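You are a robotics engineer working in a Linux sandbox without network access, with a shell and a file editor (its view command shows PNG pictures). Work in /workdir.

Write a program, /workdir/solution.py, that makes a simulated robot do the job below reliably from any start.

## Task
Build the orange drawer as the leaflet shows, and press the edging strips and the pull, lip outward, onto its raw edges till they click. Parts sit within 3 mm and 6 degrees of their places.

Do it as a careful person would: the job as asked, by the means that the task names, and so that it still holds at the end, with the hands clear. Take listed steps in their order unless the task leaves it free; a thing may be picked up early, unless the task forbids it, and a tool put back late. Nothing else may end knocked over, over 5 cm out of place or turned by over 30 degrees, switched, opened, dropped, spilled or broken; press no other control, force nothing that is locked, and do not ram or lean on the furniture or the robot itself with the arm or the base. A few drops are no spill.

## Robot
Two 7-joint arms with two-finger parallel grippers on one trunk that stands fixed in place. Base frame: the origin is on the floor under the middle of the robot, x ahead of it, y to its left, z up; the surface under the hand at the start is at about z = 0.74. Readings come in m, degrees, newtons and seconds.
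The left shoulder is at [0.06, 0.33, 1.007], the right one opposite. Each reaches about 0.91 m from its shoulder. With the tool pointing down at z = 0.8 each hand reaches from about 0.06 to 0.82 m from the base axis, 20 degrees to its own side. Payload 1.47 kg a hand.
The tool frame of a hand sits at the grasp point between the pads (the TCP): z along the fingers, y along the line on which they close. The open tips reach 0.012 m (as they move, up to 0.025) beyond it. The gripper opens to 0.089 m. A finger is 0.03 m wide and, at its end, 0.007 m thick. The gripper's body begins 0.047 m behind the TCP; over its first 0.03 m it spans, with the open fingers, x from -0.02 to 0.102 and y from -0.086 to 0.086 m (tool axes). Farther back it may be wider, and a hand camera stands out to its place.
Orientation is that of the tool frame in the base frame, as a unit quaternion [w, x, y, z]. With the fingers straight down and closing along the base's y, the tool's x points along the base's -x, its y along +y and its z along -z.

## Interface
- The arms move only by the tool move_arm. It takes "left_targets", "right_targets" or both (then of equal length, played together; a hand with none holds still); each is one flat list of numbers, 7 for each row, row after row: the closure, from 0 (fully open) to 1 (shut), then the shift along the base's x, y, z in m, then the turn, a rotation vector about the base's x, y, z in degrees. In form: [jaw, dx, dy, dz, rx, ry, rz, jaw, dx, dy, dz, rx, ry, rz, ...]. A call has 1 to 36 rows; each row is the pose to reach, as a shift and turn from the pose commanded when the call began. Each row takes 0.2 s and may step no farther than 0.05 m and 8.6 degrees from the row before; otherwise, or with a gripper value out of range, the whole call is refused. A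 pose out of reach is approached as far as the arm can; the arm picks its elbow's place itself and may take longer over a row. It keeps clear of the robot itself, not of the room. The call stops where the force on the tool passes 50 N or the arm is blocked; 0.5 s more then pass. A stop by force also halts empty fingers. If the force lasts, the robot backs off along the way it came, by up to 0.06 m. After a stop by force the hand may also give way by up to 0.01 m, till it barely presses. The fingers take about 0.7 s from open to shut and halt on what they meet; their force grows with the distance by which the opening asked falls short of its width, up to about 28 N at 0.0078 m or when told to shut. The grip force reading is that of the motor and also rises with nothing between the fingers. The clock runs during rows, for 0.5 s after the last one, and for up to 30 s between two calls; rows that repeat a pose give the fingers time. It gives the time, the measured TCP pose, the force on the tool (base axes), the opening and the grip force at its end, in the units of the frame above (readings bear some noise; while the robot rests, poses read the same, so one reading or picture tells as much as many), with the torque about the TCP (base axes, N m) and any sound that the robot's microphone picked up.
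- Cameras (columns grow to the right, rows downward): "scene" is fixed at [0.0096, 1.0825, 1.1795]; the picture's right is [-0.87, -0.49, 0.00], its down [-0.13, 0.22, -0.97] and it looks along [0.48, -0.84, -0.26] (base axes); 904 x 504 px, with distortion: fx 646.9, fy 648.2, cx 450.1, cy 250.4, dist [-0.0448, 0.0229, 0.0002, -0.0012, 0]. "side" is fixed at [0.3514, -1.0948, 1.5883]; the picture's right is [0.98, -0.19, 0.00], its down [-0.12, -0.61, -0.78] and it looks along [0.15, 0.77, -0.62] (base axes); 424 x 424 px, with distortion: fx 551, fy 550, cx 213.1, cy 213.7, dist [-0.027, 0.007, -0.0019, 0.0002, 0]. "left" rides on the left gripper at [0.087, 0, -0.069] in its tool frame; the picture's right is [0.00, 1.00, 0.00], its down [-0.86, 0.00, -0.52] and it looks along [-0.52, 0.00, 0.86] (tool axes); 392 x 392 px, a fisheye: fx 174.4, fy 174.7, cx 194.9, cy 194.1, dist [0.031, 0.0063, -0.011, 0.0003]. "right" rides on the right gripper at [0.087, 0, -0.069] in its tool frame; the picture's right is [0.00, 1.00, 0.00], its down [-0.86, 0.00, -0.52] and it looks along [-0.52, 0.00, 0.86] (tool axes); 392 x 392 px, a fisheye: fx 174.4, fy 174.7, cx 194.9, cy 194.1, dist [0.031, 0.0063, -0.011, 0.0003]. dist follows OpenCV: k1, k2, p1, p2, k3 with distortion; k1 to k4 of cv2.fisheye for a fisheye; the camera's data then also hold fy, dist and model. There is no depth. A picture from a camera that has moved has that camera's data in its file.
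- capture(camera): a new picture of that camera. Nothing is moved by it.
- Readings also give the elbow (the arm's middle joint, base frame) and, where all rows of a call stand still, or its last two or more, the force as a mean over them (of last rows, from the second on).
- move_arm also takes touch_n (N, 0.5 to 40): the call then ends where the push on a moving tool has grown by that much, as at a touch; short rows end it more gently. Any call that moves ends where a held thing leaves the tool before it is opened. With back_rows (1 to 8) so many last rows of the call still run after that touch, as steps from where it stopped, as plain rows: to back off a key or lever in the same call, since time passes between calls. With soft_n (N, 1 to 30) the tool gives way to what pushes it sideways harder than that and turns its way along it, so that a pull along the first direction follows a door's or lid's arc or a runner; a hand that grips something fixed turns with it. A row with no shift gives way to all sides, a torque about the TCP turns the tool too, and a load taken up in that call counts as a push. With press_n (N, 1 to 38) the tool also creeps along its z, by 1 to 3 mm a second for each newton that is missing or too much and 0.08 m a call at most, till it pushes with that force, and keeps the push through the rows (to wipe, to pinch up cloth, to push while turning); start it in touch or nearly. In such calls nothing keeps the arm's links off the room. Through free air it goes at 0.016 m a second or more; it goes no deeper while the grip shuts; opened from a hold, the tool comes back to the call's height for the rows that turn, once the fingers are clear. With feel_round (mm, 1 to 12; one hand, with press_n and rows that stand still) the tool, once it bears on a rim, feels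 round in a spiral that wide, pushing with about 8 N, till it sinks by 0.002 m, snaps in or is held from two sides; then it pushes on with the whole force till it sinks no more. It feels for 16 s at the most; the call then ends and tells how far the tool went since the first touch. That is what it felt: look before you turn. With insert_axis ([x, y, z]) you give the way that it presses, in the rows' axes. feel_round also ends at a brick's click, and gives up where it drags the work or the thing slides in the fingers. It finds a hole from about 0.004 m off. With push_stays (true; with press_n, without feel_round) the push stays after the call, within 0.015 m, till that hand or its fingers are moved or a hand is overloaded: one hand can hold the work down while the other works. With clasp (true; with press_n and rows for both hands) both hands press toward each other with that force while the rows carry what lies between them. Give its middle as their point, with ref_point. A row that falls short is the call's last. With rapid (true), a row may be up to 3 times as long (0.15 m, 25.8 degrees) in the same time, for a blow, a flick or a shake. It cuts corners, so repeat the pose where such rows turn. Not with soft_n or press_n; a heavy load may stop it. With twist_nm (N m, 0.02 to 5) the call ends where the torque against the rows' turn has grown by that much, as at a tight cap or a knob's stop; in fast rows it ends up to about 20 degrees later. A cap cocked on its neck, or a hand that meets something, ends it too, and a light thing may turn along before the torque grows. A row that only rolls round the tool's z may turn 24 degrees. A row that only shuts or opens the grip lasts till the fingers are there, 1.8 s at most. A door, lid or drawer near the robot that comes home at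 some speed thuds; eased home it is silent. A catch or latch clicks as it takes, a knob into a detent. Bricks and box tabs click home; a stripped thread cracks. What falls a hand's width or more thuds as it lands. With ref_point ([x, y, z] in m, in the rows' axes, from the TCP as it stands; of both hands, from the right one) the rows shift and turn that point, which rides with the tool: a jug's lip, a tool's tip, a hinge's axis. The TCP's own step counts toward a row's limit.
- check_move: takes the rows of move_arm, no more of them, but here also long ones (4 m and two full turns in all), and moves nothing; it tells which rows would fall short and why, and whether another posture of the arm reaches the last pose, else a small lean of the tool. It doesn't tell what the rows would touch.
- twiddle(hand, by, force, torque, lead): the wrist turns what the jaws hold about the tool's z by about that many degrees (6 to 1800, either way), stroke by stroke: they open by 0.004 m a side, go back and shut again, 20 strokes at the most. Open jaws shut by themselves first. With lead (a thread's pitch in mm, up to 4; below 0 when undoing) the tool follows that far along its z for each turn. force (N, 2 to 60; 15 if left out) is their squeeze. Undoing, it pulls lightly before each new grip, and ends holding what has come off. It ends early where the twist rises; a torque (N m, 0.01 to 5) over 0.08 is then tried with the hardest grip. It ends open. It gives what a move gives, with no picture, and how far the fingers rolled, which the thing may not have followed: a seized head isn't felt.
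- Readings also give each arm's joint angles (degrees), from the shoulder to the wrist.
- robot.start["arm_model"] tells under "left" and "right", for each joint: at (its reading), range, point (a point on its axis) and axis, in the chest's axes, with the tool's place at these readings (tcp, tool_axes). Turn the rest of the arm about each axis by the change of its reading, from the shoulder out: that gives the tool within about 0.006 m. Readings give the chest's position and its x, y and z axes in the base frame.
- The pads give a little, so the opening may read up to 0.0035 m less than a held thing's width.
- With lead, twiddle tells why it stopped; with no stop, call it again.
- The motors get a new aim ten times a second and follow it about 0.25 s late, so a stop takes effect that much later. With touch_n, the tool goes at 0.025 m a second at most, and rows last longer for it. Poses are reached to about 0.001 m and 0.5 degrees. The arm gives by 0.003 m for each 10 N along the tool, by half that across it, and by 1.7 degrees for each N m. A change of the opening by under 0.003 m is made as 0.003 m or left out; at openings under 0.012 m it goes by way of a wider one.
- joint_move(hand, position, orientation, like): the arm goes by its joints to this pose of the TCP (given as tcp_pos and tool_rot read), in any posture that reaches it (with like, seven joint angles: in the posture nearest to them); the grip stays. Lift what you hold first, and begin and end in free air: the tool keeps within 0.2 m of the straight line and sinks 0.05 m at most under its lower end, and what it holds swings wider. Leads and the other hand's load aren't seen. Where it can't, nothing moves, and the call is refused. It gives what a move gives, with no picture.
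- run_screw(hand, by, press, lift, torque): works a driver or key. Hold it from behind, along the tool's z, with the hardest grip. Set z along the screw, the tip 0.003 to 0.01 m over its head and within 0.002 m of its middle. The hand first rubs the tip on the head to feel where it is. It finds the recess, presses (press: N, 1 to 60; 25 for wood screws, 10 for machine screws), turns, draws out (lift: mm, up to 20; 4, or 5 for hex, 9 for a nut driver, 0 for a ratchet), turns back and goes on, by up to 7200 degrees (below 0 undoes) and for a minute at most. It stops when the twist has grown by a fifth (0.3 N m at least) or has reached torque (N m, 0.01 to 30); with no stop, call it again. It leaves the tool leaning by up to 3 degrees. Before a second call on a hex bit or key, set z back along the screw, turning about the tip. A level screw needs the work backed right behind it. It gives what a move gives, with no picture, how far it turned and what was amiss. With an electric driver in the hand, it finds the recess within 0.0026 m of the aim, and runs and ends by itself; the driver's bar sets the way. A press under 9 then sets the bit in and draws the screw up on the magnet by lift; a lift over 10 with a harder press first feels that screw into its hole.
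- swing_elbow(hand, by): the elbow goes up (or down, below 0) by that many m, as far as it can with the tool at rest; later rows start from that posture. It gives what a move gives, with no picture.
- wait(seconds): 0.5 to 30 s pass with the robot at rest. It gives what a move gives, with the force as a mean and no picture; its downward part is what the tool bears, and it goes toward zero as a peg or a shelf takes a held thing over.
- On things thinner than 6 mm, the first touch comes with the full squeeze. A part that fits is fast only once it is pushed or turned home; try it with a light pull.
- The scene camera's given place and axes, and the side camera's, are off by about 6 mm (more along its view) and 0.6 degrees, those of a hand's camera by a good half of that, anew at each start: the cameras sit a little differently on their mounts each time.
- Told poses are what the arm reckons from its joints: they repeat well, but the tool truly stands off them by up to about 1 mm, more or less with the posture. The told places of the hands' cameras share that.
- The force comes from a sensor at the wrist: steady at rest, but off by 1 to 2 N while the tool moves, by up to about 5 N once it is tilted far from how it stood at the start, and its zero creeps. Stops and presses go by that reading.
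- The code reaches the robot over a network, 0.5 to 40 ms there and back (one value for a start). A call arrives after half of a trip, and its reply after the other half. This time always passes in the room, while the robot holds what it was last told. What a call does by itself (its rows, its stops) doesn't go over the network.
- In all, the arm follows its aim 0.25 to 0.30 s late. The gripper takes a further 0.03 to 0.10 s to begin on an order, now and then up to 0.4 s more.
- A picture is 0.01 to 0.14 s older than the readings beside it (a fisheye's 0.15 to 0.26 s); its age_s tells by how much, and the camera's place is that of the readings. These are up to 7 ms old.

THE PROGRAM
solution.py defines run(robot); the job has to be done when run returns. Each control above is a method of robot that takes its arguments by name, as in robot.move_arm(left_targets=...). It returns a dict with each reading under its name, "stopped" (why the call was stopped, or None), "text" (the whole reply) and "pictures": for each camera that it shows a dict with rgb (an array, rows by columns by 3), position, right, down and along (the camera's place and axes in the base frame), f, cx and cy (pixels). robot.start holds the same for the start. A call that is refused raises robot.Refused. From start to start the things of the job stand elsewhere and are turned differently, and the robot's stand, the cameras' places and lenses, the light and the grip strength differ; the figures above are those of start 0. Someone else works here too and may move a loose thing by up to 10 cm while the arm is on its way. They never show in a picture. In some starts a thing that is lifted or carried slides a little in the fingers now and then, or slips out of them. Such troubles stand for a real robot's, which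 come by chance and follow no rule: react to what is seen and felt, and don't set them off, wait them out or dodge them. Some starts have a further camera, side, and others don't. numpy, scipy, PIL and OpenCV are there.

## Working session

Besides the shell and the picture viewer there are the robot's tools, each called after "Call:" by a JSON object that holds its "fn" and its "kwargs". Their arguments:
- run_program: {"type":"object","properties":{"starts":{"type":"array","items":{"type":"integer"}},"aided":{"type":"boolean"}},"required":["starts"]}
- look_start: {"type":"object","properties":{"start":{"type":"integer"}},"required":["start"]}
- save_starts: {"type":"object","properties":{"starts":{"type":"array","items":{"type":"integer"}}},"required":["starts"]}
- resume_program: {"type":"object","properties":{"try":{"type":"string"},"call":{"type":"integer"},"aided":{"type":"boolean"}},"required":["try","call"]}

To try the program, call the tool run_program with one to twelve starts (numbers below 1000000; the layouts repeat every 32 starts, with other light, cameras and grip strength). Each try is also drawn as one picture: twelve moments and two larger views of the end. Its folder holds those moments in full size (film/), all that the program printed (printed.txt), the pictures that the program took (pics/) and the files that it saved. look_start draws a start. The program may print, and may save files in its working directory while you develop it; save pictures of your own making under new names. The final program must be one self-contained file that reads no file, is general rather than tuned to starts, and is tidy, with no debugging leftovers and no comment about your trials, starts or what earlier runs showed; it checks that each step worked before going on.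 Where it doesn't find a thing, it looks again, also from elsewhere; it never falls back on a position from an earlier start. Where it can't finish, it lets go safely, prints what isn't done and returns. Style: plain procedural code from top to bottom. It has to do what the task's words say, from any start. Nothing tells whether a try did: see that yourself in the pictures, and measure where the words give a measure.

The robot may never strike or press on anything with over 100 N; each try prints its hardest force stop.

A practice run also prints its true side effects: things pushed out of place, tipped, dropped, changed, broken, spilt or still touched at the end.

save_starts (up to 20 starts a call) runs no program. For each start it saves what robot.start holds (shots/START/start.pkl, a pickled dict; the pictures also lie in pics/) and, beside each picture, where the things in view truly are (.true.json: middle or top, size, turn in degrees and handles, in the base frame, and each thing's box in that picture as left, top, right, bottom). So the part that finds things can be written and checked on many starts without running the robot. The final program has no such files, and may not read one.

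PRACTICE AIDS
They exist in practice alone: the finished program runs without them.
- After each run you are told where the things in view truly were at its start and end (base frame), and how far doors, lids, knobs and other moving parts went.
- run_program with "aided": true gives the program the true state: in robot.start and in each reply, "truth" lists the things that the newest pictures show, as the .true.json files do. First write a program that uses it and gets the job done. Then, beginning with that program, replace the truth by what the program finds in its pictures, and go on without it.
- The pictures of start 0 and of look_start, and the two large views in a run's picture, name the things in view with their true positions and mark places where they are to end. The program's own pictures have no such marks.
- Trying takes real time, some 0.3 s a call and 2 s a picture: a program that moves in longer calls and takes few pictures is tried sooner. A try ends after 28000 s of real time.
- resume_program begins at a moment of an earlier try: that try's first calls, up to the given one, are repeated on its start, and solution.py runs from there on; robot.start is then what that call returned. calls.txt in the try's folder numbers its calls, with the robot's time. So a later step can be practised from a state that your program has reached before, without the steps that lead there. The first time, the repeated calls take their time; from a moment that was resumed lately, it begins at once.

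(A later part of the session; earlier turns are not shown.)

```bash
cd /workdir && cat src/a_geom.py src/b_motion.py
```

```text
from itertools import product
from types import SimpleNamespace

import cv2
import numpy as np
from scipy.spatial.transform import Rotation

# ---------------------------------------------------------------- frames

def frame(shift=(0, 0, 0), turn=(0, 0, 0)):
    """A 4x4 pose from a position and a rotation vector in degrees."""
    pose = np.eye(4)
    pose[:3, :3] = Rotation.from_rotvec(np.array(turn, float), degrees=True).as_matrix()
    pose[:3, 3] = shift
    return pose


def flat(x, y, z, yaw):
    return frame((x, y, z), (0, 0, yaw))


def inv(pose):
    return np.linalg.inv(pose)


def apply(pose, points):
    return np.asarray(points) @ pose[:3, :3].T + pose[:3, 3]


def turn_of(pose):
    return Rotation.from_matrix(pose[:3, :3]).as_rotvec(degrees=True)


def unit(vectors):
    return vectors / (np.linalg.norm(vectors, axis=-1, keepdims=True) + 1e-12)


def wrap(degrees):
    return (degrees + 180) % 360 - 180


def bearing(vector):
    return np.degrees(np.arctan2(vector[1], vector[0]))


def level(pose):
    """The upright frame with this pose's origin and heading."""
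    return flat(*pose[:3, 3], bearing(pose[:3, 0]))


def rolled(degrees):
    return frame(turn=(degrees, 0, 0))


def roll_of(pose):
    """How far a pose is rolled about its own x from upright."""
    return bearing([pose[2, 2], pose[2, 1]])


def raised(pose, height):
    return frame((0, 0, height)) @ pose


def nudge(axes, change):
    """The motion that a change (mm and degrees) along and about these axes makes."""
    return axes @ frame(np.array(change[:3]) / 1000, change[3:]) @ inv(axes)


def offset(pose, other):
    """Where the other pose lies in this one's axes (mm and degrees)."""
    between = inv(pose) @ other
    return np.r_[between[:3, 3] * 1000, turn_of(between)]


# ---------------------------------------------------------------- the kit
# A part's frame lies in the middle of its top: x along it, y across, z up.

def box(length, width, top, foot, x=0.0, y=0.0):
    """Two corners of a box, from measures in mm."""
    return np.array([[x - length / 2, y - width / 2, foot], [x + length / 2, y + width / 2, top]]) / 1000


SOLIDS = {
    'bottom': [box(211.4, 171.4, 0, -16)],
    'back': [box(212, 16, 0, -50)],
    'side': [box(139, 16, 0, -50)],
    'front': [box(236, 18, 0, -58)],
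    'long divider': [box(187, 6, 0, -38)],
    'short divider': [box(138.6, 6, 0, -38)],
    'long strip': [box(210.6, 15.4, 0, -8), box(203.4, 3, -8, -15)],
    'short strip': [box(137.2, 15.4, 0, -8), box(130.4, 3, -8, -15)],
    'pull': [box(234.4, 16.2, 0, -8), box(227.6, 3, -8, -15), box(99.4, 13.4, 0, -2, y=-15.5),
             box(99.4, 2, -2, -9, y=-21.2)],
}
GROOVE = box(300, 3.6, 0, -8)
CUTS = {
    'bottom': [box(50, 14.4, 0, -0.2, y=-78)],
    'back': [GROOVE],
    'side': [GROOVE] + [box(6.7, 4, 0, -50, x, -6) for x in (-23.3, 23.3)],
    'front': [GROOVE],
    'long divider': [box(6.7, 6, 0, -19.5, x) for x in (-46, 0, 46)],
    'short divider': [box(6.7, 6, -18.5, -38, x) for x in (-23.3, 23.3)],
}
DOWELS = np.array([[-50, 78, 0], [50, 78, 0], [-75, -79, 0], [75, -79, 0],
                   [-98, -50, 0], [-98, 50, 0], [98, -50, 0], [98, 50, 0]]) / 1000
DOWEL_RINGS = np.array([[3.85, 0.4], [3.85, 9.8], [2.8, 11]]) / 1000
DOWEL_BOXES = [box(5, 5, 10, 0, x, y) for x, y, _ in DOWELS * 1000]
SIZE = {kind: np.array([*(boxes[0][1] - boxes[0][0])[:2], -min(b[0, 2] for b in boxes)])
        for kind, boxes in SOLIDS.items()}
WALLS = ('back', 'side', 'front')
DIVIDERS = ('long divider', 'short divider')
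STRIPS = ('long strip', 'short strip', 'pull')
ONE_WAY = ('side', 'pull')
TABLE = 0.74
BOTTOM_HEIGHT = TABLE + SIZE['bottom'][2]
HALF_TURN = flat(0, 0, 0, 180)

# The leaflet's steps: each part's place in the frame of the bottom, whose FRONT label lies at -y.
STEPS = [
    ('back', [flat(0, 0.078, 0.05, 0)]),
    ('side', [flat(-0.098, 0, 0.05, 90), flat(0.098, 0, 0.05, -90)]),
    ('front', [flat(0, -0.079, 0.058, 0)]),
    ('long divider', [flat(0, y, 0.038, 0) for y in (0.0233, -0.0233)]),
    ('short divider', [flat(x, 0, 0.038, 90) for x in (0, -0.046, 0.046)]),
    ('long strip', [flat(0, 0.078, 0.059, 0)]),
    ('short strip', [flat(x, 0, 0.059, 90) for x in (-0.098, 0.098)]),
    ('pull', [flat(0, -0.079, 0.067, 0)]),
]

# The way down to each kind of seat: heights above it, and shifts toward the back that pass the other walls.
WAY_IN = {kind: np.array(way) / 1000 for kinds, way in (
    (['back'], [(25, 0), (18, 0), (14, 0), (0, 0)]),
    (['side', 'front'], [(57, -2.5), (18, -2.5), (14, 0), (0, 0)]),
    (['long divider'], [(66, 0), (60, 0), (54, 0), (40, 0), (6, 0)]),
    (['short divider'], [(68, 1.5), (64, 1.5), (54, 1.5), (54, -1.2), (45, -1.2), (42, 0), (22, 0), (6, 0)]),
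    (STRIPS, [(26, 0), (19, 0), (13, 0), (3, 0)])) for kind in kinds}


def alone(kind):
    """A model of one part. A model is a list of parts with their places in it."""
    return [(kind, np.eye(4))]


def solids_of(model, pose):
    return [(pose @ place, SOLIDS[kind] + DOWEL_BOXES * (kind == 'bottom')) for kind, place in model]


def corners(boxes):
    return np.array([corner for solid in boxes for corner in product(*solid.T)])


def distances(points, solids):
    """How far each point lies from the nearest of the solids."""
    nearest = np.ones(len(points))
    for pose, boxes in solids:
        local = apply(inv(pose), points)
        for low, high in boxes:
            nearest = np.minimum(nearest, np.linalg.norm(local - np.clip(local, low, high), axis=1))
    return nearest


def inside(boxes, points):
    found = np.zeros(points.shape[:-1], bool)
    for low, high in boxes:
        found |= np.all((points > low) & (points < high), axis=-1)
    return found


def find_edges(kind):
    """The edges of a part in short pieces: their middles and half lengths."""
    solids, cuts = SOLIDS[kind], CUTS.get(kind, [])
    levels = [np.unique(np.round(np.array(solids + cuts)[:, :, a], 6)) for a in range(3)]
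    middles, halves = [], []
    for a in range(3):
        along, first, second = np.roll(np.eye(3), -a, axis=0)
        around = 5e-5 * np.array([first + second, first - second, second - first, -first - second])
        between = (levels[a][1:] + levels[a][:-1]) / 2
        for b in levels[(a + 1) % 3]:
            for c in levels[(a + 2) % 3]:
                base = b * first + c * second
                probes = base + between[:, None, None] * along + around
                filled = (inside(solids, probes) & ~inside(cuts, probes)).sum(1)
                sharp = (filled == 1) | (filled == 3) & (kind in STRIPS)
                steps = np.diff(np.r_[0, sharp, 0])
                for start, end in zip(levels[a][steps > 0] + 0.001, levels[a][steps < 0] - 0.001):
                    count = int(np.ceil((end - start - 0.0005) / 0.012))
                    for i in range(count):
                        middles.append(base + (start + (i + 0.5) * (end - start) / count) * along)
                        halves.append((end - start) / count / 2 * along)
    return np.array(middles), np.array(halves)


EDGES = {kind: find_edges(kind) for kind in SOLIDS}
# ---------------------------------------------------------------- the arms

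HANDS = ('left', 'right')
OTHER = {'left': 'right', 'right': 'left'}
SIDE = {'left': 1, 'right': -1}
SHOULDER = {hand: np.array([0.06, 0.33 * SIDE[hand], 1.007]) for hand in HANDS}
CAMERA = np.array([0.087, 0, -0.069])
LENS = frame(CAMERA, (0, -31.1, 0)) @ flat(0, 0, 0, 90)
DOWN = frame(turn=(180, 0, 0))
OPEN = 0.089
TIP = 0.0253
REACH = 0.64
GIVE = 0.00075
CLEAR_HEIGHT = TABLE + 0.1

cell = SimpleNamespace()


def tool(hand):
    w, x, y, z = cell.reading[hand + '_tool_rot']
    return frame(cell.reading[hand + '_tcp_pos'], Rotation.from_quat([x, y, z, w]).as_rotvec(degrees=True))


def opening(hand):
    return cell.reading[hand + '_grip_width']


def force(hand):
    return np.array(cell.reading[hand + '_force'])


def tip_length(width):
    """How far the finger tips stand beyond the TCP at this opening."""
    return np.interp(width, [0, 0.015, 0.032, 0.048, 0.062, 0.076, OPEN], [0.0243, TIP, TIP, 0.0237, 0.0211, 0.0175, 0.0127])


def heading(pose):
    """Which way the camera's side of a hand faces, whatever the hand's lean."""
    return bearing([pose[0, 0] - pose[1, 1], pose[1, 0] + pose[0, 1]])


def stretch(hand, pose):
    """The distance from the shoulder to the wrist that a tool pose takes."""
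    x, y, z = apply(inv(pose), SHOULDER[hand])
    return np.hypot(np.hypot(x, y) - 0.076, z + 0.247)


def wrist_turn(hand, pose):
    """How far from its middle the last joint stands, roughly, at a tool pose."""
    return wrap(heading(pose) - bearing(pose[:3, 3] - SHOULDER[hand]))


def leaned(hand, pose, pivot=(0, 0, 0)):
    """The pose, leaned toward the shoulder just as far as the arm needs to reach it."""
    point = apply(pose, pivot)
    axes = flat(*point, bearing(point - SHOULDER[hand]))
    for lean in range(46):
        result = nudge(axes, [0, 0, 0, 0, -lean, 0]) @ pose
        if stretch(hand, result) <= REACH:
            break
    return result


def line(start, goal, step=0.045, spin=None):
    """Poses that lead from start to goal; spin is the turn about the vertical on the way."""
    if spin is None:
        spin = wrap(heading(goal) - heading(start))
    shift = goal[:3, 3] - start[:3, 3]
    lean = turn_of(flat(0, 0, 0, -spin) @ goal @ inv(start))
    count = int(max(np.linalg.norm(shift) / step, (abs(spin) + np.linalg.norm(lean)) / 8.2)) + 1
    poses = []
    for share in np.arange(1, count + 1) / count:
        pose = flat(0, 0, 0, spin * share) @ frame(turn=lean * share) @ start
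        pose[:3, 3] = start[:3, 3] + shift * share
        poses.append(pose)
    return poses


def as_rows(hand, start, poses):
    closure = float(np.clip(1 - cell.jaw[hand] / OPEN, 0, 1))
    return [float(value) for pose in poses
            for value in (closure, *(pose[:3, 3] - start[:3, 3]), *turn_of(pose @ inv(start)))]


def listen(reply):
    cell.clicked |= any(sound in reply['text'].partition('heard:')[2] for sound in ('snap', 'click'))
    return reply


def note_aim(hand, aim, options, settled):
    """Keep track of the commanded pose, from which the next call's rows count."""
    if cell.reading['stopped'] or 'press_n' in options:
        way = unit(np.array(options.get('insert_axis', (aim - cell.aim[hand])[:3, 3])))
        aim = frame(way * (way @ (tool(hand) - aim)[:3, 3])) @ aim
    error = offset(aim, tool(hand))
    if np.linalg.norm(force(hand)) < 7 and (abs(error[:3]).max() > 2.5 or abs(error[3:]).max() > 1.5):
        aim = tool(hand)
    elif abs(error[:3]).max() > 15 or abs(error[3:]).max() > 6:
        aim = tool(hand)
    elif 'feel_round' in options:
        aim = frame((tool(hand) - aim)[:3, 3]) @ aim
    elif settled:
        aim = nudge(aim, error / 4) @ aim
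    cell.aim[hand] = aim


def check_load(hand):
    part = cell.held[hand]
    if part and (opening(hand) < 0.002 or 'left the tool' in (cell.reading['stopped'] or '')):
        cell.held[hand], cell.last_seen[part.kind] = None, tool(hand) @ part.grip
        raise RuntimeError(f'the {part.kind} slipped out of the fingers')


def follow(hand, poses, **options):
    """Run a hand through the poses. Returns whether it got through them."""
    while poses:
        start = cell.aim[hand]
        count = min(len(poses), 36)
        count = next((i for i in range(1, count) if np.linalg.norm(turn_of(poses[i] @ inv(start))) > 170), count)
        rows = {hand + '_targets': as_rows(hand, start, poses[:count])}
        cell.reading = listen(cell.robot.move_arm(**rows, **options))
        log_call(hand, options)  # DEV
        note_aim(hand, poses[count - 1], options, settled=not options and count > 4)
        check_load(hand)
        if cell.reading['stopped'] or 'out of reach' in cell.reading['text']:
            return False
        poses = poses[count:] and line(cell.aim[hand], poses[count]) + poses[count + 1:]
    return True


def move(hand, goal, step=0.045, **options):
    return follow(hand, line(cell.aim[hand], goal, step) + [goal] * (not options), **options)


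def set_jaw(hand, width):
    cell.jaw[hand] = width
    follow(hand, [cell.aim[hand]] * 3)


def turn_between(hand, start, goal):
    """The turn about the vertical that keeps the last joint inside its range."""
    joint = cell.reading[hand + '_joint angles'][6] * SIDE[hand]
    now = joint + wrap(wrist_turn(hand, start) - joint)
    swing = wrap(bearing(goal[:3, 3] - SHOULDER[hand]) - bearing(start[:3, 3] - SHOULDER[hand]))
    return wrist_turn(hand, goal) - now + swing


def aloft(hand, pose):
    """The pose, raised till the fingers and their load pass over everything on the table."""
    points = np.array(list(product((-0.015, 0.015), (-0.03, 0.03), [TIP])))
    if cell.held[hand]:
        points = np.r_[points, apply(cell.held[hand].grip, corners(SOLIDS[cell.held[hand].kind]))]
    return leaned(hand, raised(pose, max(0, CLEAR_HEIGHT - apply(pose, points)[:, 2].min())))


def route(hand, goal):
    """Poses that lead up, across and down to the goal, making wide turns well short of the leaflet."""
    start = cell.aim[hand]
    first, last = aloft(hand, start), aloft(hand, goal)
    spin = turn_between(hand, first, last)
    before, after = first.copy(), last.copy()
    if abs(spin) > 25 or np.linalg.norm(first[:2, 3] - last[:2, 3]) > 0.1:
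        for pose in (before, after):
            pose[0, 3] = min(pose[0, 3], cell.turning_x + 0.5 * max(0, pose[2, 3] - 0.88))
    poses = []
    for a, b, turn in ((start, first, None), (first, before, None), (before, after, spin), (after, last, None)):
        if not np.allclose(a, b) or turn:
            poses += line(a, b, spin=turn)
    return poses + [last]


def arrived(hand, goal):
    error = abs(offset(goal, tool(hand)))
    return error[:3].max() < 3 and error[3:].max() < 1.5


def unwind(hand, goal):
    """High over the table, bring the arm into its plain posture, with the elbow up and facing the goal."""
    way = bearing(goal[:3, 3] - SHOULDER[hand])
    near, far = (flat(*SHOULDER[hand][:2], 1.08, way) @ flat(out, 0, 0, heading(goal) - way) @ DOWN
                 for out in (0.47, 0.57))
    follow(hand, route(hand, near))
    try:
        cell.reading = cell.robot.swing_elbow(hand=hand, by=0.2)
        cell.reading = cell.robot.joint_move(
            hand=hand, position=far[:3, 3].tolist(), like=[-way * SIDE[hand], 12, 0, 85, 0, 83,
                                                           wrist_turn(hand, far) * SIDE[hand]],
            orientation=np.roll(Rotation.from_matrix(far[:3, :3]).as_quat(), 1).tolist())
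    except cell.robot.Refused as refusal:
        print('The arm keeps its posture:', refusal)
    log('UNWIND', hand, cell.reading[hand + '_joint angles'], offset(far, tool(hand)))  # DEV
    cell.aim[hand] = tool(hand)


def travel(hand, goal):
    """Take a hand over everything on the table to a place above the goal. Returns whether it got there."""
    for attempt in range(3):
        follow(hand, route(hand, goal))
        if cell.reading['stopped'] and 'left the tool' not in cell.reading['stopped']:
            raise RuntimeError(f'the {hand} arm was stopped on its way')
        cramped = attempt == 0 and abs(cell.reading[hand + '_joint angles'][0]) > 155
        if arrived(hand, aloft(hand, goal)) and not cramped:
            return True
        log('SHORT', hand, cell.reading[hand + '_joint angles'], offset(aloft(hand, goal), tool(hand)))  # DEV
        if cramped or attempt < 2 and 'out of reach' in cell.reading['text']:
            unwind(hand, goal)
    return False


def back_off(hand, distance):
    move(hand, leaned(hand, cell.aim[hand] @ frame((0, 0, -distance))), 0.015)


def park(hand):
    """Take a hand out of the other's way, to its own side of the table."""
    goal = flat(0.33, 0.5 * SIDE[hand], 1.0, 20 * SIDE[hand]) @ DOWN
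    if np.linalg.norm(tool(hand)[:3, 3] - goal[:3, 3]) > 0.01:
        travel(hand, goal)
```

```bash
cd /workdir && cat src/c_vision.py src/d_search.py
```

```text
# ---------------------------------------------------------------- measuring in pictures

def snap(hand):
    """A picture of a hand's camera, as brightness and two colour differences."""
    data = listen(cell.robot.capture(camera=hand))['pictures'][hand]
    half = opening(hand) * 500
    fingers = [box(34, 16, tip_length(opening(hand)) * 1000 + 1, -70, y=s * (half + 7.5)) for s in (-1, 1)]
    knuckles = [box(36, 45, -18, -70, y=s * (half + 24)) for s in (-1, 1)]
    mix = np.array([[0.33, 1, -0.5], [0.34, 0, 1], [0.33, -1, -0.5]], np.float32)
    mix[:, 1:] -= mix[:, :1] * cell.tint[hand]
    picture = SimpleNamespace(
        hand=hand, tool=tool(hand), image=data['rgb'].astype(np.float32) @ mix,
        gripper=fingers + knuckles + [box(76, 150, -48, -200)],
        focal=np.array([data['f'], data['fy']]), centre=np.array([data['cx'], data['cy']]), dist=data['dist'])
    log_picture(picture, data)  # DEV
    return picture


def eye(picture):
    return picture.tool @ LENS @ cell.mount[picture.hand]


def project(picture, points):
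    local = apply(inv(eye(picture)), points)
    radius = np.hypot(local[..., 0], local[..., 1]) + 1e-12
    angle = np.minimum(np.arctan2(radius, local[..., 2]), 1.3)
    scale = angle * np.polyval([*picture.dist[::-1], 1], angle ** 2) / radius
    return local[..., :2] * scale[..., None] * picture.focal + picture.centre


def colours(picture, points):
    pixels = project(picture, points).astype(np.float32)
    samples = cv2.remap(picture.image, pixels.reshape(1, -1, 2), None, cv2.INTER_LINEAR)
    return samples.reshape(*pixels.shape[:-1], 3)


def visible(picture, points, blockers):
    """Which points lie inside the picture and behind neither the gripper nor the blockers."""
    origin = eye(picture)[:3, 3]
    seen = np.linalg.norm(project(picture, points) - picture.centre, axis=-1) < picture.image.shape[0] / 2 - 7
    points = points + unit(origin - points) * 0.0004
    for pose, boxes in [(picture.tool, picture.gripper), *blockers]:
        start = apply(inv(pose), origin)
        rays = (points - origin) @ pose[:3, :3] + 1e-12
        for low, high in boxes:
            a, b = (low - start) / rays, (high - start) / rays
            enter, leave = np.minimum(a, b).max(-1), np.maximum(a, b).min(-1)
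            seen &= (enter >= leave) | (enter >= 1) | (leave <= 0)
    return seen


def dowel_outlines(origin):
    """Edge pieces on the dowels' outlines, as they are seen from a point."""
    rays = unit(DOWELS + [0, 0, 0.006] - origin)[:, None]
    sideways = unit(np.cross(rays, [0, 0, 1.0]))
    angles = np.radians([0, 0, 50, 90, 130, 180, 180, 230, 270, 310])[:, None]
    outward = sideways * np.cos(angles) + np.cross(rays, sideways) * np.sin(angles)
    rings = unit(outward * [1, 1, 0])[:, :, None] * DOWEL_RINGS[:, :1] + DOWEL_RINGS[:, 1:] * [0, 0, 1]
    outermost = (rings * outward[:, :, None]).sum(-1).argmax(-1)
    points = np.take_along_axis(rings, outermost[..., None, None], 2)[:, :, 0]
    points[:, [0, 1, 5, 6], 2] = [0.003, 0.008, 0.003, 0.008]
    return (DOWELS[:, None] + points).reshape(-1, 3), np.cross(outward, rays).reshape(-1, 3) * 0.0007


def edges_in_view(picture, model, pose, blockers):
    """The model's edge pieces that the picture can show, with their normals in the picture."""
    origin = eye(picture)[:3, 3]
    pieces = [(pose @ place, *EDGES[kind]) for kind, place in model]
    if model[0][0] == 'bottom':
        pieces.append((pose, *dowel_outlines(apply(inv(pose), origin))))
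    middles = np.concatenate([apply(place, points) for place, points, _ in pieces])
    halves = np.concatenate([spans @ place[:3, :3].T for place, _, spans in pieces])
    spans = project(picture, middles + halves) - project(picture, middles - halves)
    keep = visible(picture, middles, solids_of(model, pose) + list(blockers))
    keep &= np.linalg.norm(spans, axis=1) > 0.6
    middles, halves, spans = middles[keep], halves[keep], spans[keep]
    pixels, tangents = project(picture, middles), unit(spans)
    normals = tangents @ [[0, 1], [-1, 0]]
    # Of two edges that run together in the picture, only the nearer one is measured.
    apart = abs(pixels @ normals.T - (pixels * normals).sum(1))
    along = abs(pixels @ tangents.T - (pixels * tangents).sum(1))
    depth = np.linalg.norm(np.cross(middles - origin, unit(halves)), axis=1)
    keep = ~((apart < 2) & (along < 0.6 * np.linalg.norm(spans, axis=1)) & (abs(tangents @ tangents.T) > 0.95)
             & (depth[:, None] > depth + 0.003)).any(1)
    return middles[keep], halves[keep], normals[keep]


def scan_edges(picture, model, pose, axes, reach, blockers):
    """For each edge piece in view: where it lies, how its picture moves with the model (pixels for
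    each mm and degree about the axes), and the places and strengths of the steps in colour across it."""
    middles, halves, normals = edges_in_view(picture, model, pose, blockers)
    across = np.arange(-reach - 1, reach + 1.01, 0.5)
    profile = np.zeros((0, len(across), 3))
    if len(middles):
        pixels = project(picture, middles[:, None] + np.linspace(-0.86, 0.86, 7)[:, None] * halves[:, None])
        grid = (pixels[:, :, None] + across[:, None] * normals[:, None, None]).astype(np.float32)
        samples = cv2.remap(picture.image, grid.reshape(len(middles), -1, 2), None, cv2.INTER_CUBIC)
        profile = samples.reshape(len(middles), 7, len(across), 3).mean(1)
    slope = np.linalg.norm(profile[:, 2:] - profile[:, :-2], axis=-1)
    before, here, after = slope[:, :-2], slope[:, 1:-1], slope[:, 2:]
    peak = (here >= before) & (here > after)
    places = across[2:-2] + peak * 0.25 * (before - after) / np.minimum(before - 2 * here + after, -1e-6)
    contrast = here / (profile[:, 2:-2, 0] + 30)
    pixels = project(picture, middles)
    shifts = np.stack([((project(picture, middles + axis * 1e-5) - pixels) * normals).sum(1) * 100
                       for axis in axes[:3, :3].T], axis=1)
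    turns = np.cross(apply(inv(axes), middles), shifts) * np.radians(1000)
    return (apply(inv(pose), middles), halves @ pose[:3, :3], np.c_[shifts, turns], places,
            peak * contrast ** 2 / (contrast ** 2 + 0.05 ** 2))


def match(places, strengths, expected, blur):
    """Each edge piece's miss from its likeliest step in colour, and the weight of that step."""
    weights = strengths * np.exp(-0.5 * ((places - expected[:, None]) / blur) ** 2)
    best = (np.arange(len(places)), weights.argmax(1))
    return places[best] - expected, weights[best]


def coarse_change(gains, strengths, spread):
    """Search a few axes at a time for the change that lays most edges on steps in colour."""
    soft = np.pad(cv2.GaussianBlur(cv2.dilate(strengths, np.ones((1, 3))), (5, 1), 0), ((0, 0), (1, 1)))
    middle, change = soft.shape[1] // 2, np.zeros(6)
    for group in ([1, 5], [0], [2, 4], [1, 3], [0]):
        trials = np.tile(change, (21 ** len(group), 1))
        trials[:, group] = np.array(list(product(np.linspace(-2.5, 2.5, 21), repeat=len(group)))) * spread[group]
        columns = np.clip(np.rint(trials @ gains.T * 2).astype(int) + middle, 0, 2 * middle)
        scores = soft[np.arange(len(soft)), columns].sum(1) - 0.1 * ((trials / spread) ** 2).sum(1)
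        change = trials[scores.argmax()]
    return change


def fit(pictures, model, guess, spread, reaches=(8, 3, 2), blockers=(), axes=None):
    """Lay a model's edges on those in the pictures. spread tells how far off the guess may be,
    in mm and degrees, along and about the axes (the guess's level frame unless given)."""
    axes = level(guess) if axes is None else axes
    spread, total = np.array(spread, float), np.zeros(6)
    for reach in reaches:
        scans = [scan_edges(p, model, nudge(axes, total) @ guess, axes, reach, blockers) for p in pictures]
        middles, halves, gains, places, strengths = (np.concatenate(column) for column in zip(*scans))
        change = coarse_change(gains, strengths, spread) if reach > 4 and len(gains) else np.zeros(6)
        for blur in min(reach, 3) * np.array([0.45, 0.4, 0.3, 0.3]):
            misses, weights = match(places, strengths, gains @ change, blur)
            firmness = gains.T @ (gains * weights[:, None]) / 0.16 + np.diag(spread ** -2)
            change += np.linalg.solve(firmness, gains.T @ (weights * misses) / 0.16 - (total + change) / spread ** 2)
        total += change
    weights = match(places, strengths, gains @ change, 0.8)[1]
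    ends = (abs(halves[:, 0]) < 1e-5) & (abs(middles[:, 0]) > SIZE[model[0][0]][0] / 2 - 0.003)
    lengthwise, crosswise = (abs(halves[:, :2]) > 1e-5).T
    return SimpleNamespace(pose=nudge(axes, total) @ guess, change=total, firmness=firmness,
                           score=weights.sum() / (len(weights) + 3), merit=(weights - 0.45).sum(),
                           weakest=min(weights[way].sum() / (way.sum() + 1) for way in (lengthwise, crosswise)),
                           ends=weights[ends].sum() / (ends.sum() + 0.5))


def viewpoint(hand, x, y, height, yaw=0, pitch=25):
    """The tool pose that puts the camera this high over a point of the table, or as near to that
    as the leaflet and the hand's own shoulder allow."""
    camera = flat(min(x, cell.turning_x + 0.15), y, TABLE + height, yaw)
    pose = camera @ DOWN @ frame(turn=(0, pitch, 0)) @ frame(-CAMERA)
    while stretch(hand, pose) < 0.19 or apply(pose, (0, 0, -0.25))[0] < 0.17:
        pose[0, 3] += 0.01
    return leaned(hand, pose, CAMERA)


def look_from(hand, pose):
    park(OTHER[hand])
    if not cell.held[hand]:
        cell.jaw[hand] = OPEN
    travel(hand, pose)
    return snap(hand)


def calibrate(hand):
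    """Find how the camera sits on the hand, and its colour cast, from views all round the drawer's bottom."""
    x, y = cell.drawer[:2, 3]
    ahead = bearing(cell.drawer[:3, 3] - SHOULDER[hand])
    pictures = []
    for turn, height, pitch, out in ((-95, 0.25, 20, 0), (-90, 0.19, 0, 0.04), (0, 0.2, 15, 0.03),
                                     (0, 0.27, 30, 0), (90, 0.19, 0, 0.04), (95, 0.25, 20, 0)):
        spot = apply(flat(x - 0.02, y, 0, ahead + turn), (out, 0, 0))
        pictures.append(look_from(hand, viewpoint(hand, *spot[:2], height, ahead + turn, pitch)))
    model, wobble = alone('bottom'), np.diag(np.array([0.5, 0.5, 0.5, 0.1, 0.1, 0.1]) ** 2)
    for spread, reach in (((5, 5, 3, 0.3, 0.3, 1), 14), ((2, 2, 2, 0.5, 0.5, 0.5), 5), ((3, 3, 3, 1, 1, 1), 3)):
        prior = np.array([4, 4, 5, 0.4, 0.4, 0.4, 50, 50, 0.3, 0.05, 0.05, 10]) ** -2.0
        so_far = np.r_[offset(np.eye(4), cell.mount[hand]), np.zeros(6)]
        firmness, pull, used = np.diag(prior), -prior * so_far, 0
        for picture in pictures:
            seen = fit([picture], model, cell.drawer, spread, (reach, 3, 2))
            if seen.score > 0.45:
                by_mount = [offset(seen.pose, nudge(eye(picture), step) @ seen.pose) * 100 for step in np.eye(6) / 100]
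                gains = np.c_[-np.array(by_mount).T, np.eye(6)]
                trust = inv(inv(seen.firmness) + wobble)
                firmness += gains.T @ trust @ gains
                pull += gains.T @ trust @ offset(cell.drawer, seen.pose)
                used += 1
        change = np.linalg.solve(firmness, pull)
        cell.mount[hand] = cell.mount[hand] @ nudge(np.eye(4), change[:6])
        cell.drawer = cell.drawer @ flat(*change[6:8] / 1000, 0, change[11])
    plain = apply(cell.drawer, list(product((-0.06, 0, 0.06), (-0.05, 0, 0.05), [0])))
    grey = np.concatenate([colours(picture, plain) for picture in pictures])
    cell.tint[hand] += np.median(grey[:, 1:] / (grey[:, :1] + 1), axis=0)
    log('mount', hand, offset(np.eye(4), cell.mount[hand]), offset(np.eye(4), cell.drawer), used)  # DEV
    if used < 4:
        raise RuntimeError('the bottom is not where it was seen')
# ---------------------------------------------------------------- finding parts

GRID = 0.002
WORK_AREA = np.array([[0.1, -0.62], [1.02, 0.7]])
TOP_LOOK = {'pull': 'grey', 'long strip': 'red', 'short strip': 'red'}
FACE_LOOK = {'back': 'white', 'side': 'white', 'front': 'red'}


def likeness(colour, look):
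    """How much colours look like raw wood, or like the red, white or grey parts."""
    brightness = np.maximum(colour[..., 0], 0) + 10
    warm, green = colour[..., 1] / brightness, colour[..., 2] / brightness
    if look == 'wood':
        return np.log(brightness) + 2 * green + np.clip(warm, 0, 0.27) * 1.6
    if look == 'red':
        return np.minimum(0.3 * warm - 5 * green, 0.7)
    return (1 if look == 'white' else 0.2) * np.log(brightness) - 3 * np.clip(abs(warm - 0.04), 0.03, 0.16)


def top_view(pictures, look, height, area):
    """A map of the likeness in a level plane, in which only what lies in that plane is sharp."""
    size = np.ceil((area[1] - area[0]) / GRID / 4).astype(int)
    x, y = (area[0, a] + (np.arange(size[a]) * 4 + 1.5) * GRID for a in range(2))
    points = np.stack([*np.meshgrid(x, y), np.full(size[::-1], height)], axis=-1)
    total, weights = 0, 1e-9
    for picture in pictures:
        weight = visible(picture, points, []) / np.linalg.norm(points - eye(picture)[:3, 3], axis=-1) ** 4
        coarse = np.dstack([project(picture, points), weight]).astype(np.float32)
        fine = cv2.resize(coarse, None, fx=4, fy=4)
        total += fine[..., 2] * cv2.remap(likeness(picture.image, look), fine[..., 0], fine[..., 1], cv2.INTER_LINEAR)
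        weights += fine[..., 2]
    usual = np.median((total / weights)[weights >= np.mean(weights)])
    return (total + 4 * usual) / (weights + 4)


def rectangles(view, area, length, width, count):
    """The places (contrast, x, y, yaw) where a rectangle stands out most from all that borders on it."""
    def mean(image, along, across):
        return cv2.blur(image, (int(along / GRID / 2) * 2 + 1, int(across / GRID / 2) * 2 + 1))

    def either(image, distance, axis, choose):
        return choose(*(np.roll(image, way * round(distance / GRID), axis) for way in (-1, 1)))

    found, middle, usual = [], np.array(view.shape[::-1]) / 2, float(np.median(view))
    for yaw in range(0, 180, 3):
        turn = flat(0, 0, 0, yaw)[:2, :2]
        half = abs(turn.T) @ middle
        back = np.c_[turn, middle - turn @ half]
        turned = cv2.warpAffine(view, back, (2 * half).astype(int), flags=cv2.WARP_INVERSE_MAP | cv2.INTER_LINEAR,
                                borderValue=usual)
        stripe, patch = mean(turned, length, 0.004), mean(turned, 0.012, width - 0.003)
        inner = cv2.erode(mean(patch, 0.03, 0), np.ones((1, int((length - 0.04) / GRID) | 1)))
        flanks = inner - either(stripe, width / 2 + 0.005, 0, np.maximum)
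        ends = np.minimum(inner, either(patch, length / 2 - 0.008, 1, np.minimum))
        ends -= either(patch, length / 2 + 0.008, 1, np.maximum)
        contrast = 0.8 * np.minimum(flanks, ends) + 0.1 * (flanks + ends)
        for _ in range(count):
            _, best, _, (column, row) = cv2.minMaxLoc(contrast)
            found.append((best, *(area[0] + back @ [column, row, 1] * GRID), yaw))
            contrast[max(0, row - 8):row + 9, max(0, column - 30):column + 31] = -9
    return found


def obstacles(but=None):
    """The solids of the drawer and of the known loose parts."""
    return solids_of(cell.built, cell.drawer) + [(part.pose, SOLIDS[part.kind]) for part in cell.loose if part is not but]


def to_middle(kind):
    return frame((0, 0, -0.006 if kind in STRIPS else -SIZE[kind][2] / 2))


def taken(kind, pose):
    """Whether a known part already lies where this one would."""
    spine = apply(pose @ to_middle(kind), np.linspace(-0.45, 0.45, 19)[:, None] * [SIZE[kind][0], 0, 0])
    return np.mean(distances(spine, obstacles()) < 0.0015) > 0.4


def sightings(pictures, kind, area, fallen, count):
    """Rough poses at which the pictures may show such a part, the likeliest first."""
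    length, width, height = SIZE[kind]
    rests = np.arange(0, 0.08, 0.012) if fallen else (-0.002, 0.012) if kind in STRIPS else (0, 0.006)
    postures = [(0, TOP_LOOK.get(kind, 'wood'), width, height)]
    if fallen and kind not in STRIPS:
        postures.append((90, FACE_LOOK.get(kind, 'wood'), height, width))
    found = []
    for (roll, look, across, tall), rest in product(postures, rests):
        view = top_view(pictures, look, TABLE + rest + tall, area)
        for contrast, x, y, yaw in rectangles(view, area, length, across, count + 4):
            found.append((contrast, x, y, TABLE + rest + tall / 2, yaw, roll))
    best = []
    for contrast, x, y, z, yaw, roll in sorted(found, reverse=True):
        if len(best) < count and all(np.hypot(*(other.pose[:2, 3] - (x, y))) > 0.022 for other in best):
            pose = flat(x, y, z, yaw) @ rolled(roll) @ frame((0, 0, height / 2))
            if not taken(kind, pose):
                best.append(SimpleNamespace(kind=kind, pose=pose, contrast=contrast, fallen=fallen))
    return best


def nearest(pictures, pose, count):
    """The pictures that show a place from closest by."""
    points = apply(pose, [(x, 0, 0) for x in (-0.06, 0, 0.06)])
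    showing = [picture for picture in pictures if visible(picture, points, []).sum() > 1]
    return sorted(showing, key=lambda picture: np.linalg.norm((eye(picture) - pose)[:3, 3]))[:count] or pictures[:1]


def unrest(kind, pose):
    """How unlikely it is that a part has come to rest in this pose."""
    stable = (0, 16, 44, 90, 180) if kind == 'pull' else (0, 45, 90, 180) if kind in STRIPS else (0, 90)
    sunk = TABLE - apply(pose, corners(SOLIDS[kind]))[:, 2].min()
    return np.clip(abs(abs(roll_of(pose)) - np.array(stable)).min() - 4, 0, 8) + max(0, sunk - 0.002) * 3000


def refine(pictures, part):
    """Lay a part's edges on those in the pictures in each way that it may lie, and keep the best."""
    kind, middle, blockers = part.kind, to_middle(part.kind), obstacles(part)
    tumbled = part.fallen or kind in STRIPS
    spread = (2, 2, 3, 2, 2.5, 1) if tumbled else (2, 1.5, 3, 0.3, 1.5, 1)
    lifts, rolls = ((0, -10, 10), range(0, 360, 15)) if tumbled else ([0], [0])
    pitches = (0, -10, 10) if part.fallen else [0]
    turns = (0, 180) if kind in ONE_WAY else [0]
    axes, fits = level(part.pose @ middle), []
    for lift, pitch, roll, turn in product(lifts, pitches, rolls, turns):
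        guess = nudge(axes, [0, 0, lift, 0, pitch, 0]) @ part.pose @ middle @ rolled(roll) @ flat(0, 0, 0, turn)
        fits.append(fit(pictures, alone(kind), guess @ inv(middle), spread, (8, 3, 2), blockers, axes))
    best = max(fits, key=lambda seen: seen.merit + 12 * seen.ends - unrest(kind, seen.pose))
    part.pose, part.score, part.ends = best.pose, best.score, best.ends
    part.margin = dev_margin(kind, best, fits)  # DEV


def ranked(pictures, candidates):
    """The candidates for a part, refined, with the most convincing first."""
    for part in candidates:
        refine(nearest(pictures, part.pose, 5), part)
    return sorted(candidates, key=lambda part: -part.score - 0.5 * part.ends - part.contrast)


def missing(kind):
    """How many parts of a kind are still needed but not known."""
    return [name for name, _ in cell.to_do].count(kind) - [part.kind for part in cell.loose].count(kind)


def find_parts(pictures, kind):
    """Add the parts of a kind that the pictures show standing about to the known ones."""
    candidates = sightings(pictures, kind, WORK_AREA, False, missing(kind) + 2)
    for part in ranked(pictures, candidates):
        plausible = part.score > 0.48 and part.ends > 0.25 and part.contrast > (0.05 if kind == 'pull' else 0.18)
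        if plausible and missing(kind) and not taken(kind, part.pose):
            cell.loose.append(part)
    log_candidates(kind, candidates)  # DEV


def survey(shift):
    """Pictures of the whole table, each hand taking those of its own side."""
    x, y = cell.turning_x + shift, cell.drawer[1, 3]
    stations = ((-0.17, 0.14), (-0.02, 0.14), (0.13, 0.14), (0.13, 0.34), (-0.02, 0.34), (-0.17, 0.34))
    return [look_from(hand, viewpoint(hand, x + ahead, y + (aside - shift) * SIDE[hand], 0.27))
            for hand in HANDS for ahead, aside in stations]


def nearer_hand(pose):
    return 'left' if pose[1, 3] > 0 else 'right'


def look_around(hand, pose):
    x, y = pose[:2, 3]
    stations = ((0, 0), (0.12, -0.1), (0.12, 0.1), (-0.12, 0.1), (-0.12, -0.1))
    return [look_from(hand, viewpoint(hand, x + ahead, y + aside, 0.23)) for ahead, aside in stations]


def examine(hand, part):
    """Look at a part from both of its sides and from above, to see how it lies."""
    above = min((level(part.pose), level(part.pose) @ HALF_TURN), key=lambda pose: abs(wrist_turn(hand, pose @ DOWN)))
    pictures = [look_from(hand, viewpoint(hand, *apply(above, (0.05, aside, 0))[:2], 0.19, bearing(above[:3, 0]), 0))
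                for aside in (-0.2, -0.09, 0.09, 0.2, 0)]
    refine(pictures, part)
    log(' examined', part.kind, part.score, part.ends, 'roll', roll_of(part.pose), 'margin', part.margin)  # DEV
    return pictures


def find_stray(pictures, kind, area):
    """Look closely at what may be such a part lying anyhow, and add the first that is one to the known ones."""
    candidates = sightings(pictures, kind, area, True, 6)
    candidates += [SimpleNamespace(kind=kind, pose=cell.drawer @ place, contrast=0.3, fallen=True)
                   for name, place in cell.to_do[:1] if name == kind]
    for part in ranked(pictures, candidates)[:4]:
        log_candidates(kind, [part])  # DEV
        if part.score > 0.42 and not taken(kind, part.pose):
            examine(nearer_hand(part.pose), part)
            if part.score > 0.56 and part.score + 0.5 * part.ends > 0.8 and not taken(kind, part.pose):
                cell.loose.append(part)
                return True
    return False


def search(kind):
    """Look for a part round where one was last seen, and then all over the table."""
    last = cell.last_seen.get(kind)
    if last is not None and find_stray(look_around(nearer_hand(last), last), kind, last[:2, 3] + [[-0.26], [0.26]]):
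        return
    for shift in (0.04, -0.06):
        cell.views = survey(shift)
        if find_stray(cell.views, kind, WORK_AREA):
            return
    raise RuntimeError(f'no {kind} is to be seen')


def bare(pictures, points):
    """Whether the pictures show the blue table top under each of these points."""
    points = np.c_[points[:, :2], np.full(len(points), TABLE)]
    blue, total = 0, 1
    for picture in pictures:
        colour = colours(picture, points)
        weight = visible(picture, points, []) / np.linalg.norm(points - eye(picture)[:3, 3], axis=1) ** 4
        blue, total = blue + weight * (colour[:, 1] < -0.03 * colour[:, 0]), total + weight
    return blue / total > 0.3


def find_drawer(pictures):
    """Find the drawer where it was, or else by its FRONT label. Returns whether the pictures show it."""
    view, labels = top_view(pictures, 'red', BOTTOM_HEIGHT, WORK_AREA), []
    for _, x, y, yaw in sorted(rectangles(view, WORK_AREA, 0.05, 0.014, 4), reverse=True):
        if len(labels) < 5 and all(np.hypot(*(label[:2, 3] - (x, y))) > 0.03 for label in labels):
            labels.append(flat(x, y, BOTTOM_HEIGHT, yaw))
    guesses = [cell.drawer @ flat(0, 0, 0, turn) for turn in range(-24, 25, 8)]
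    guesses += [label @ flat(0, 0, 0, turn + error) @ frame((0, 0.078, 0))
                for label in labels for turn in (0, 180) for error in (-8, 0, 8)]
    fits = [fit(pictures, cell.built, guess, (4, 4, 2, 0.3, 0.3, 2), (14, 5, 2)) for guess in guesses]
    best = max(fits, key=lambda seen: seen.score)
    log('drawer', offset(np.eye(4), best.pose), np.array([seen.score for seen in fits[:12]]))  # DEV
    if best.score > 0.5:
        cell.drawer = flat(*best.pose[:2, 3], BOTTOM_HEIGHT, bearing(best.pose[:3, 0]))
    return best.score > 0.5
```

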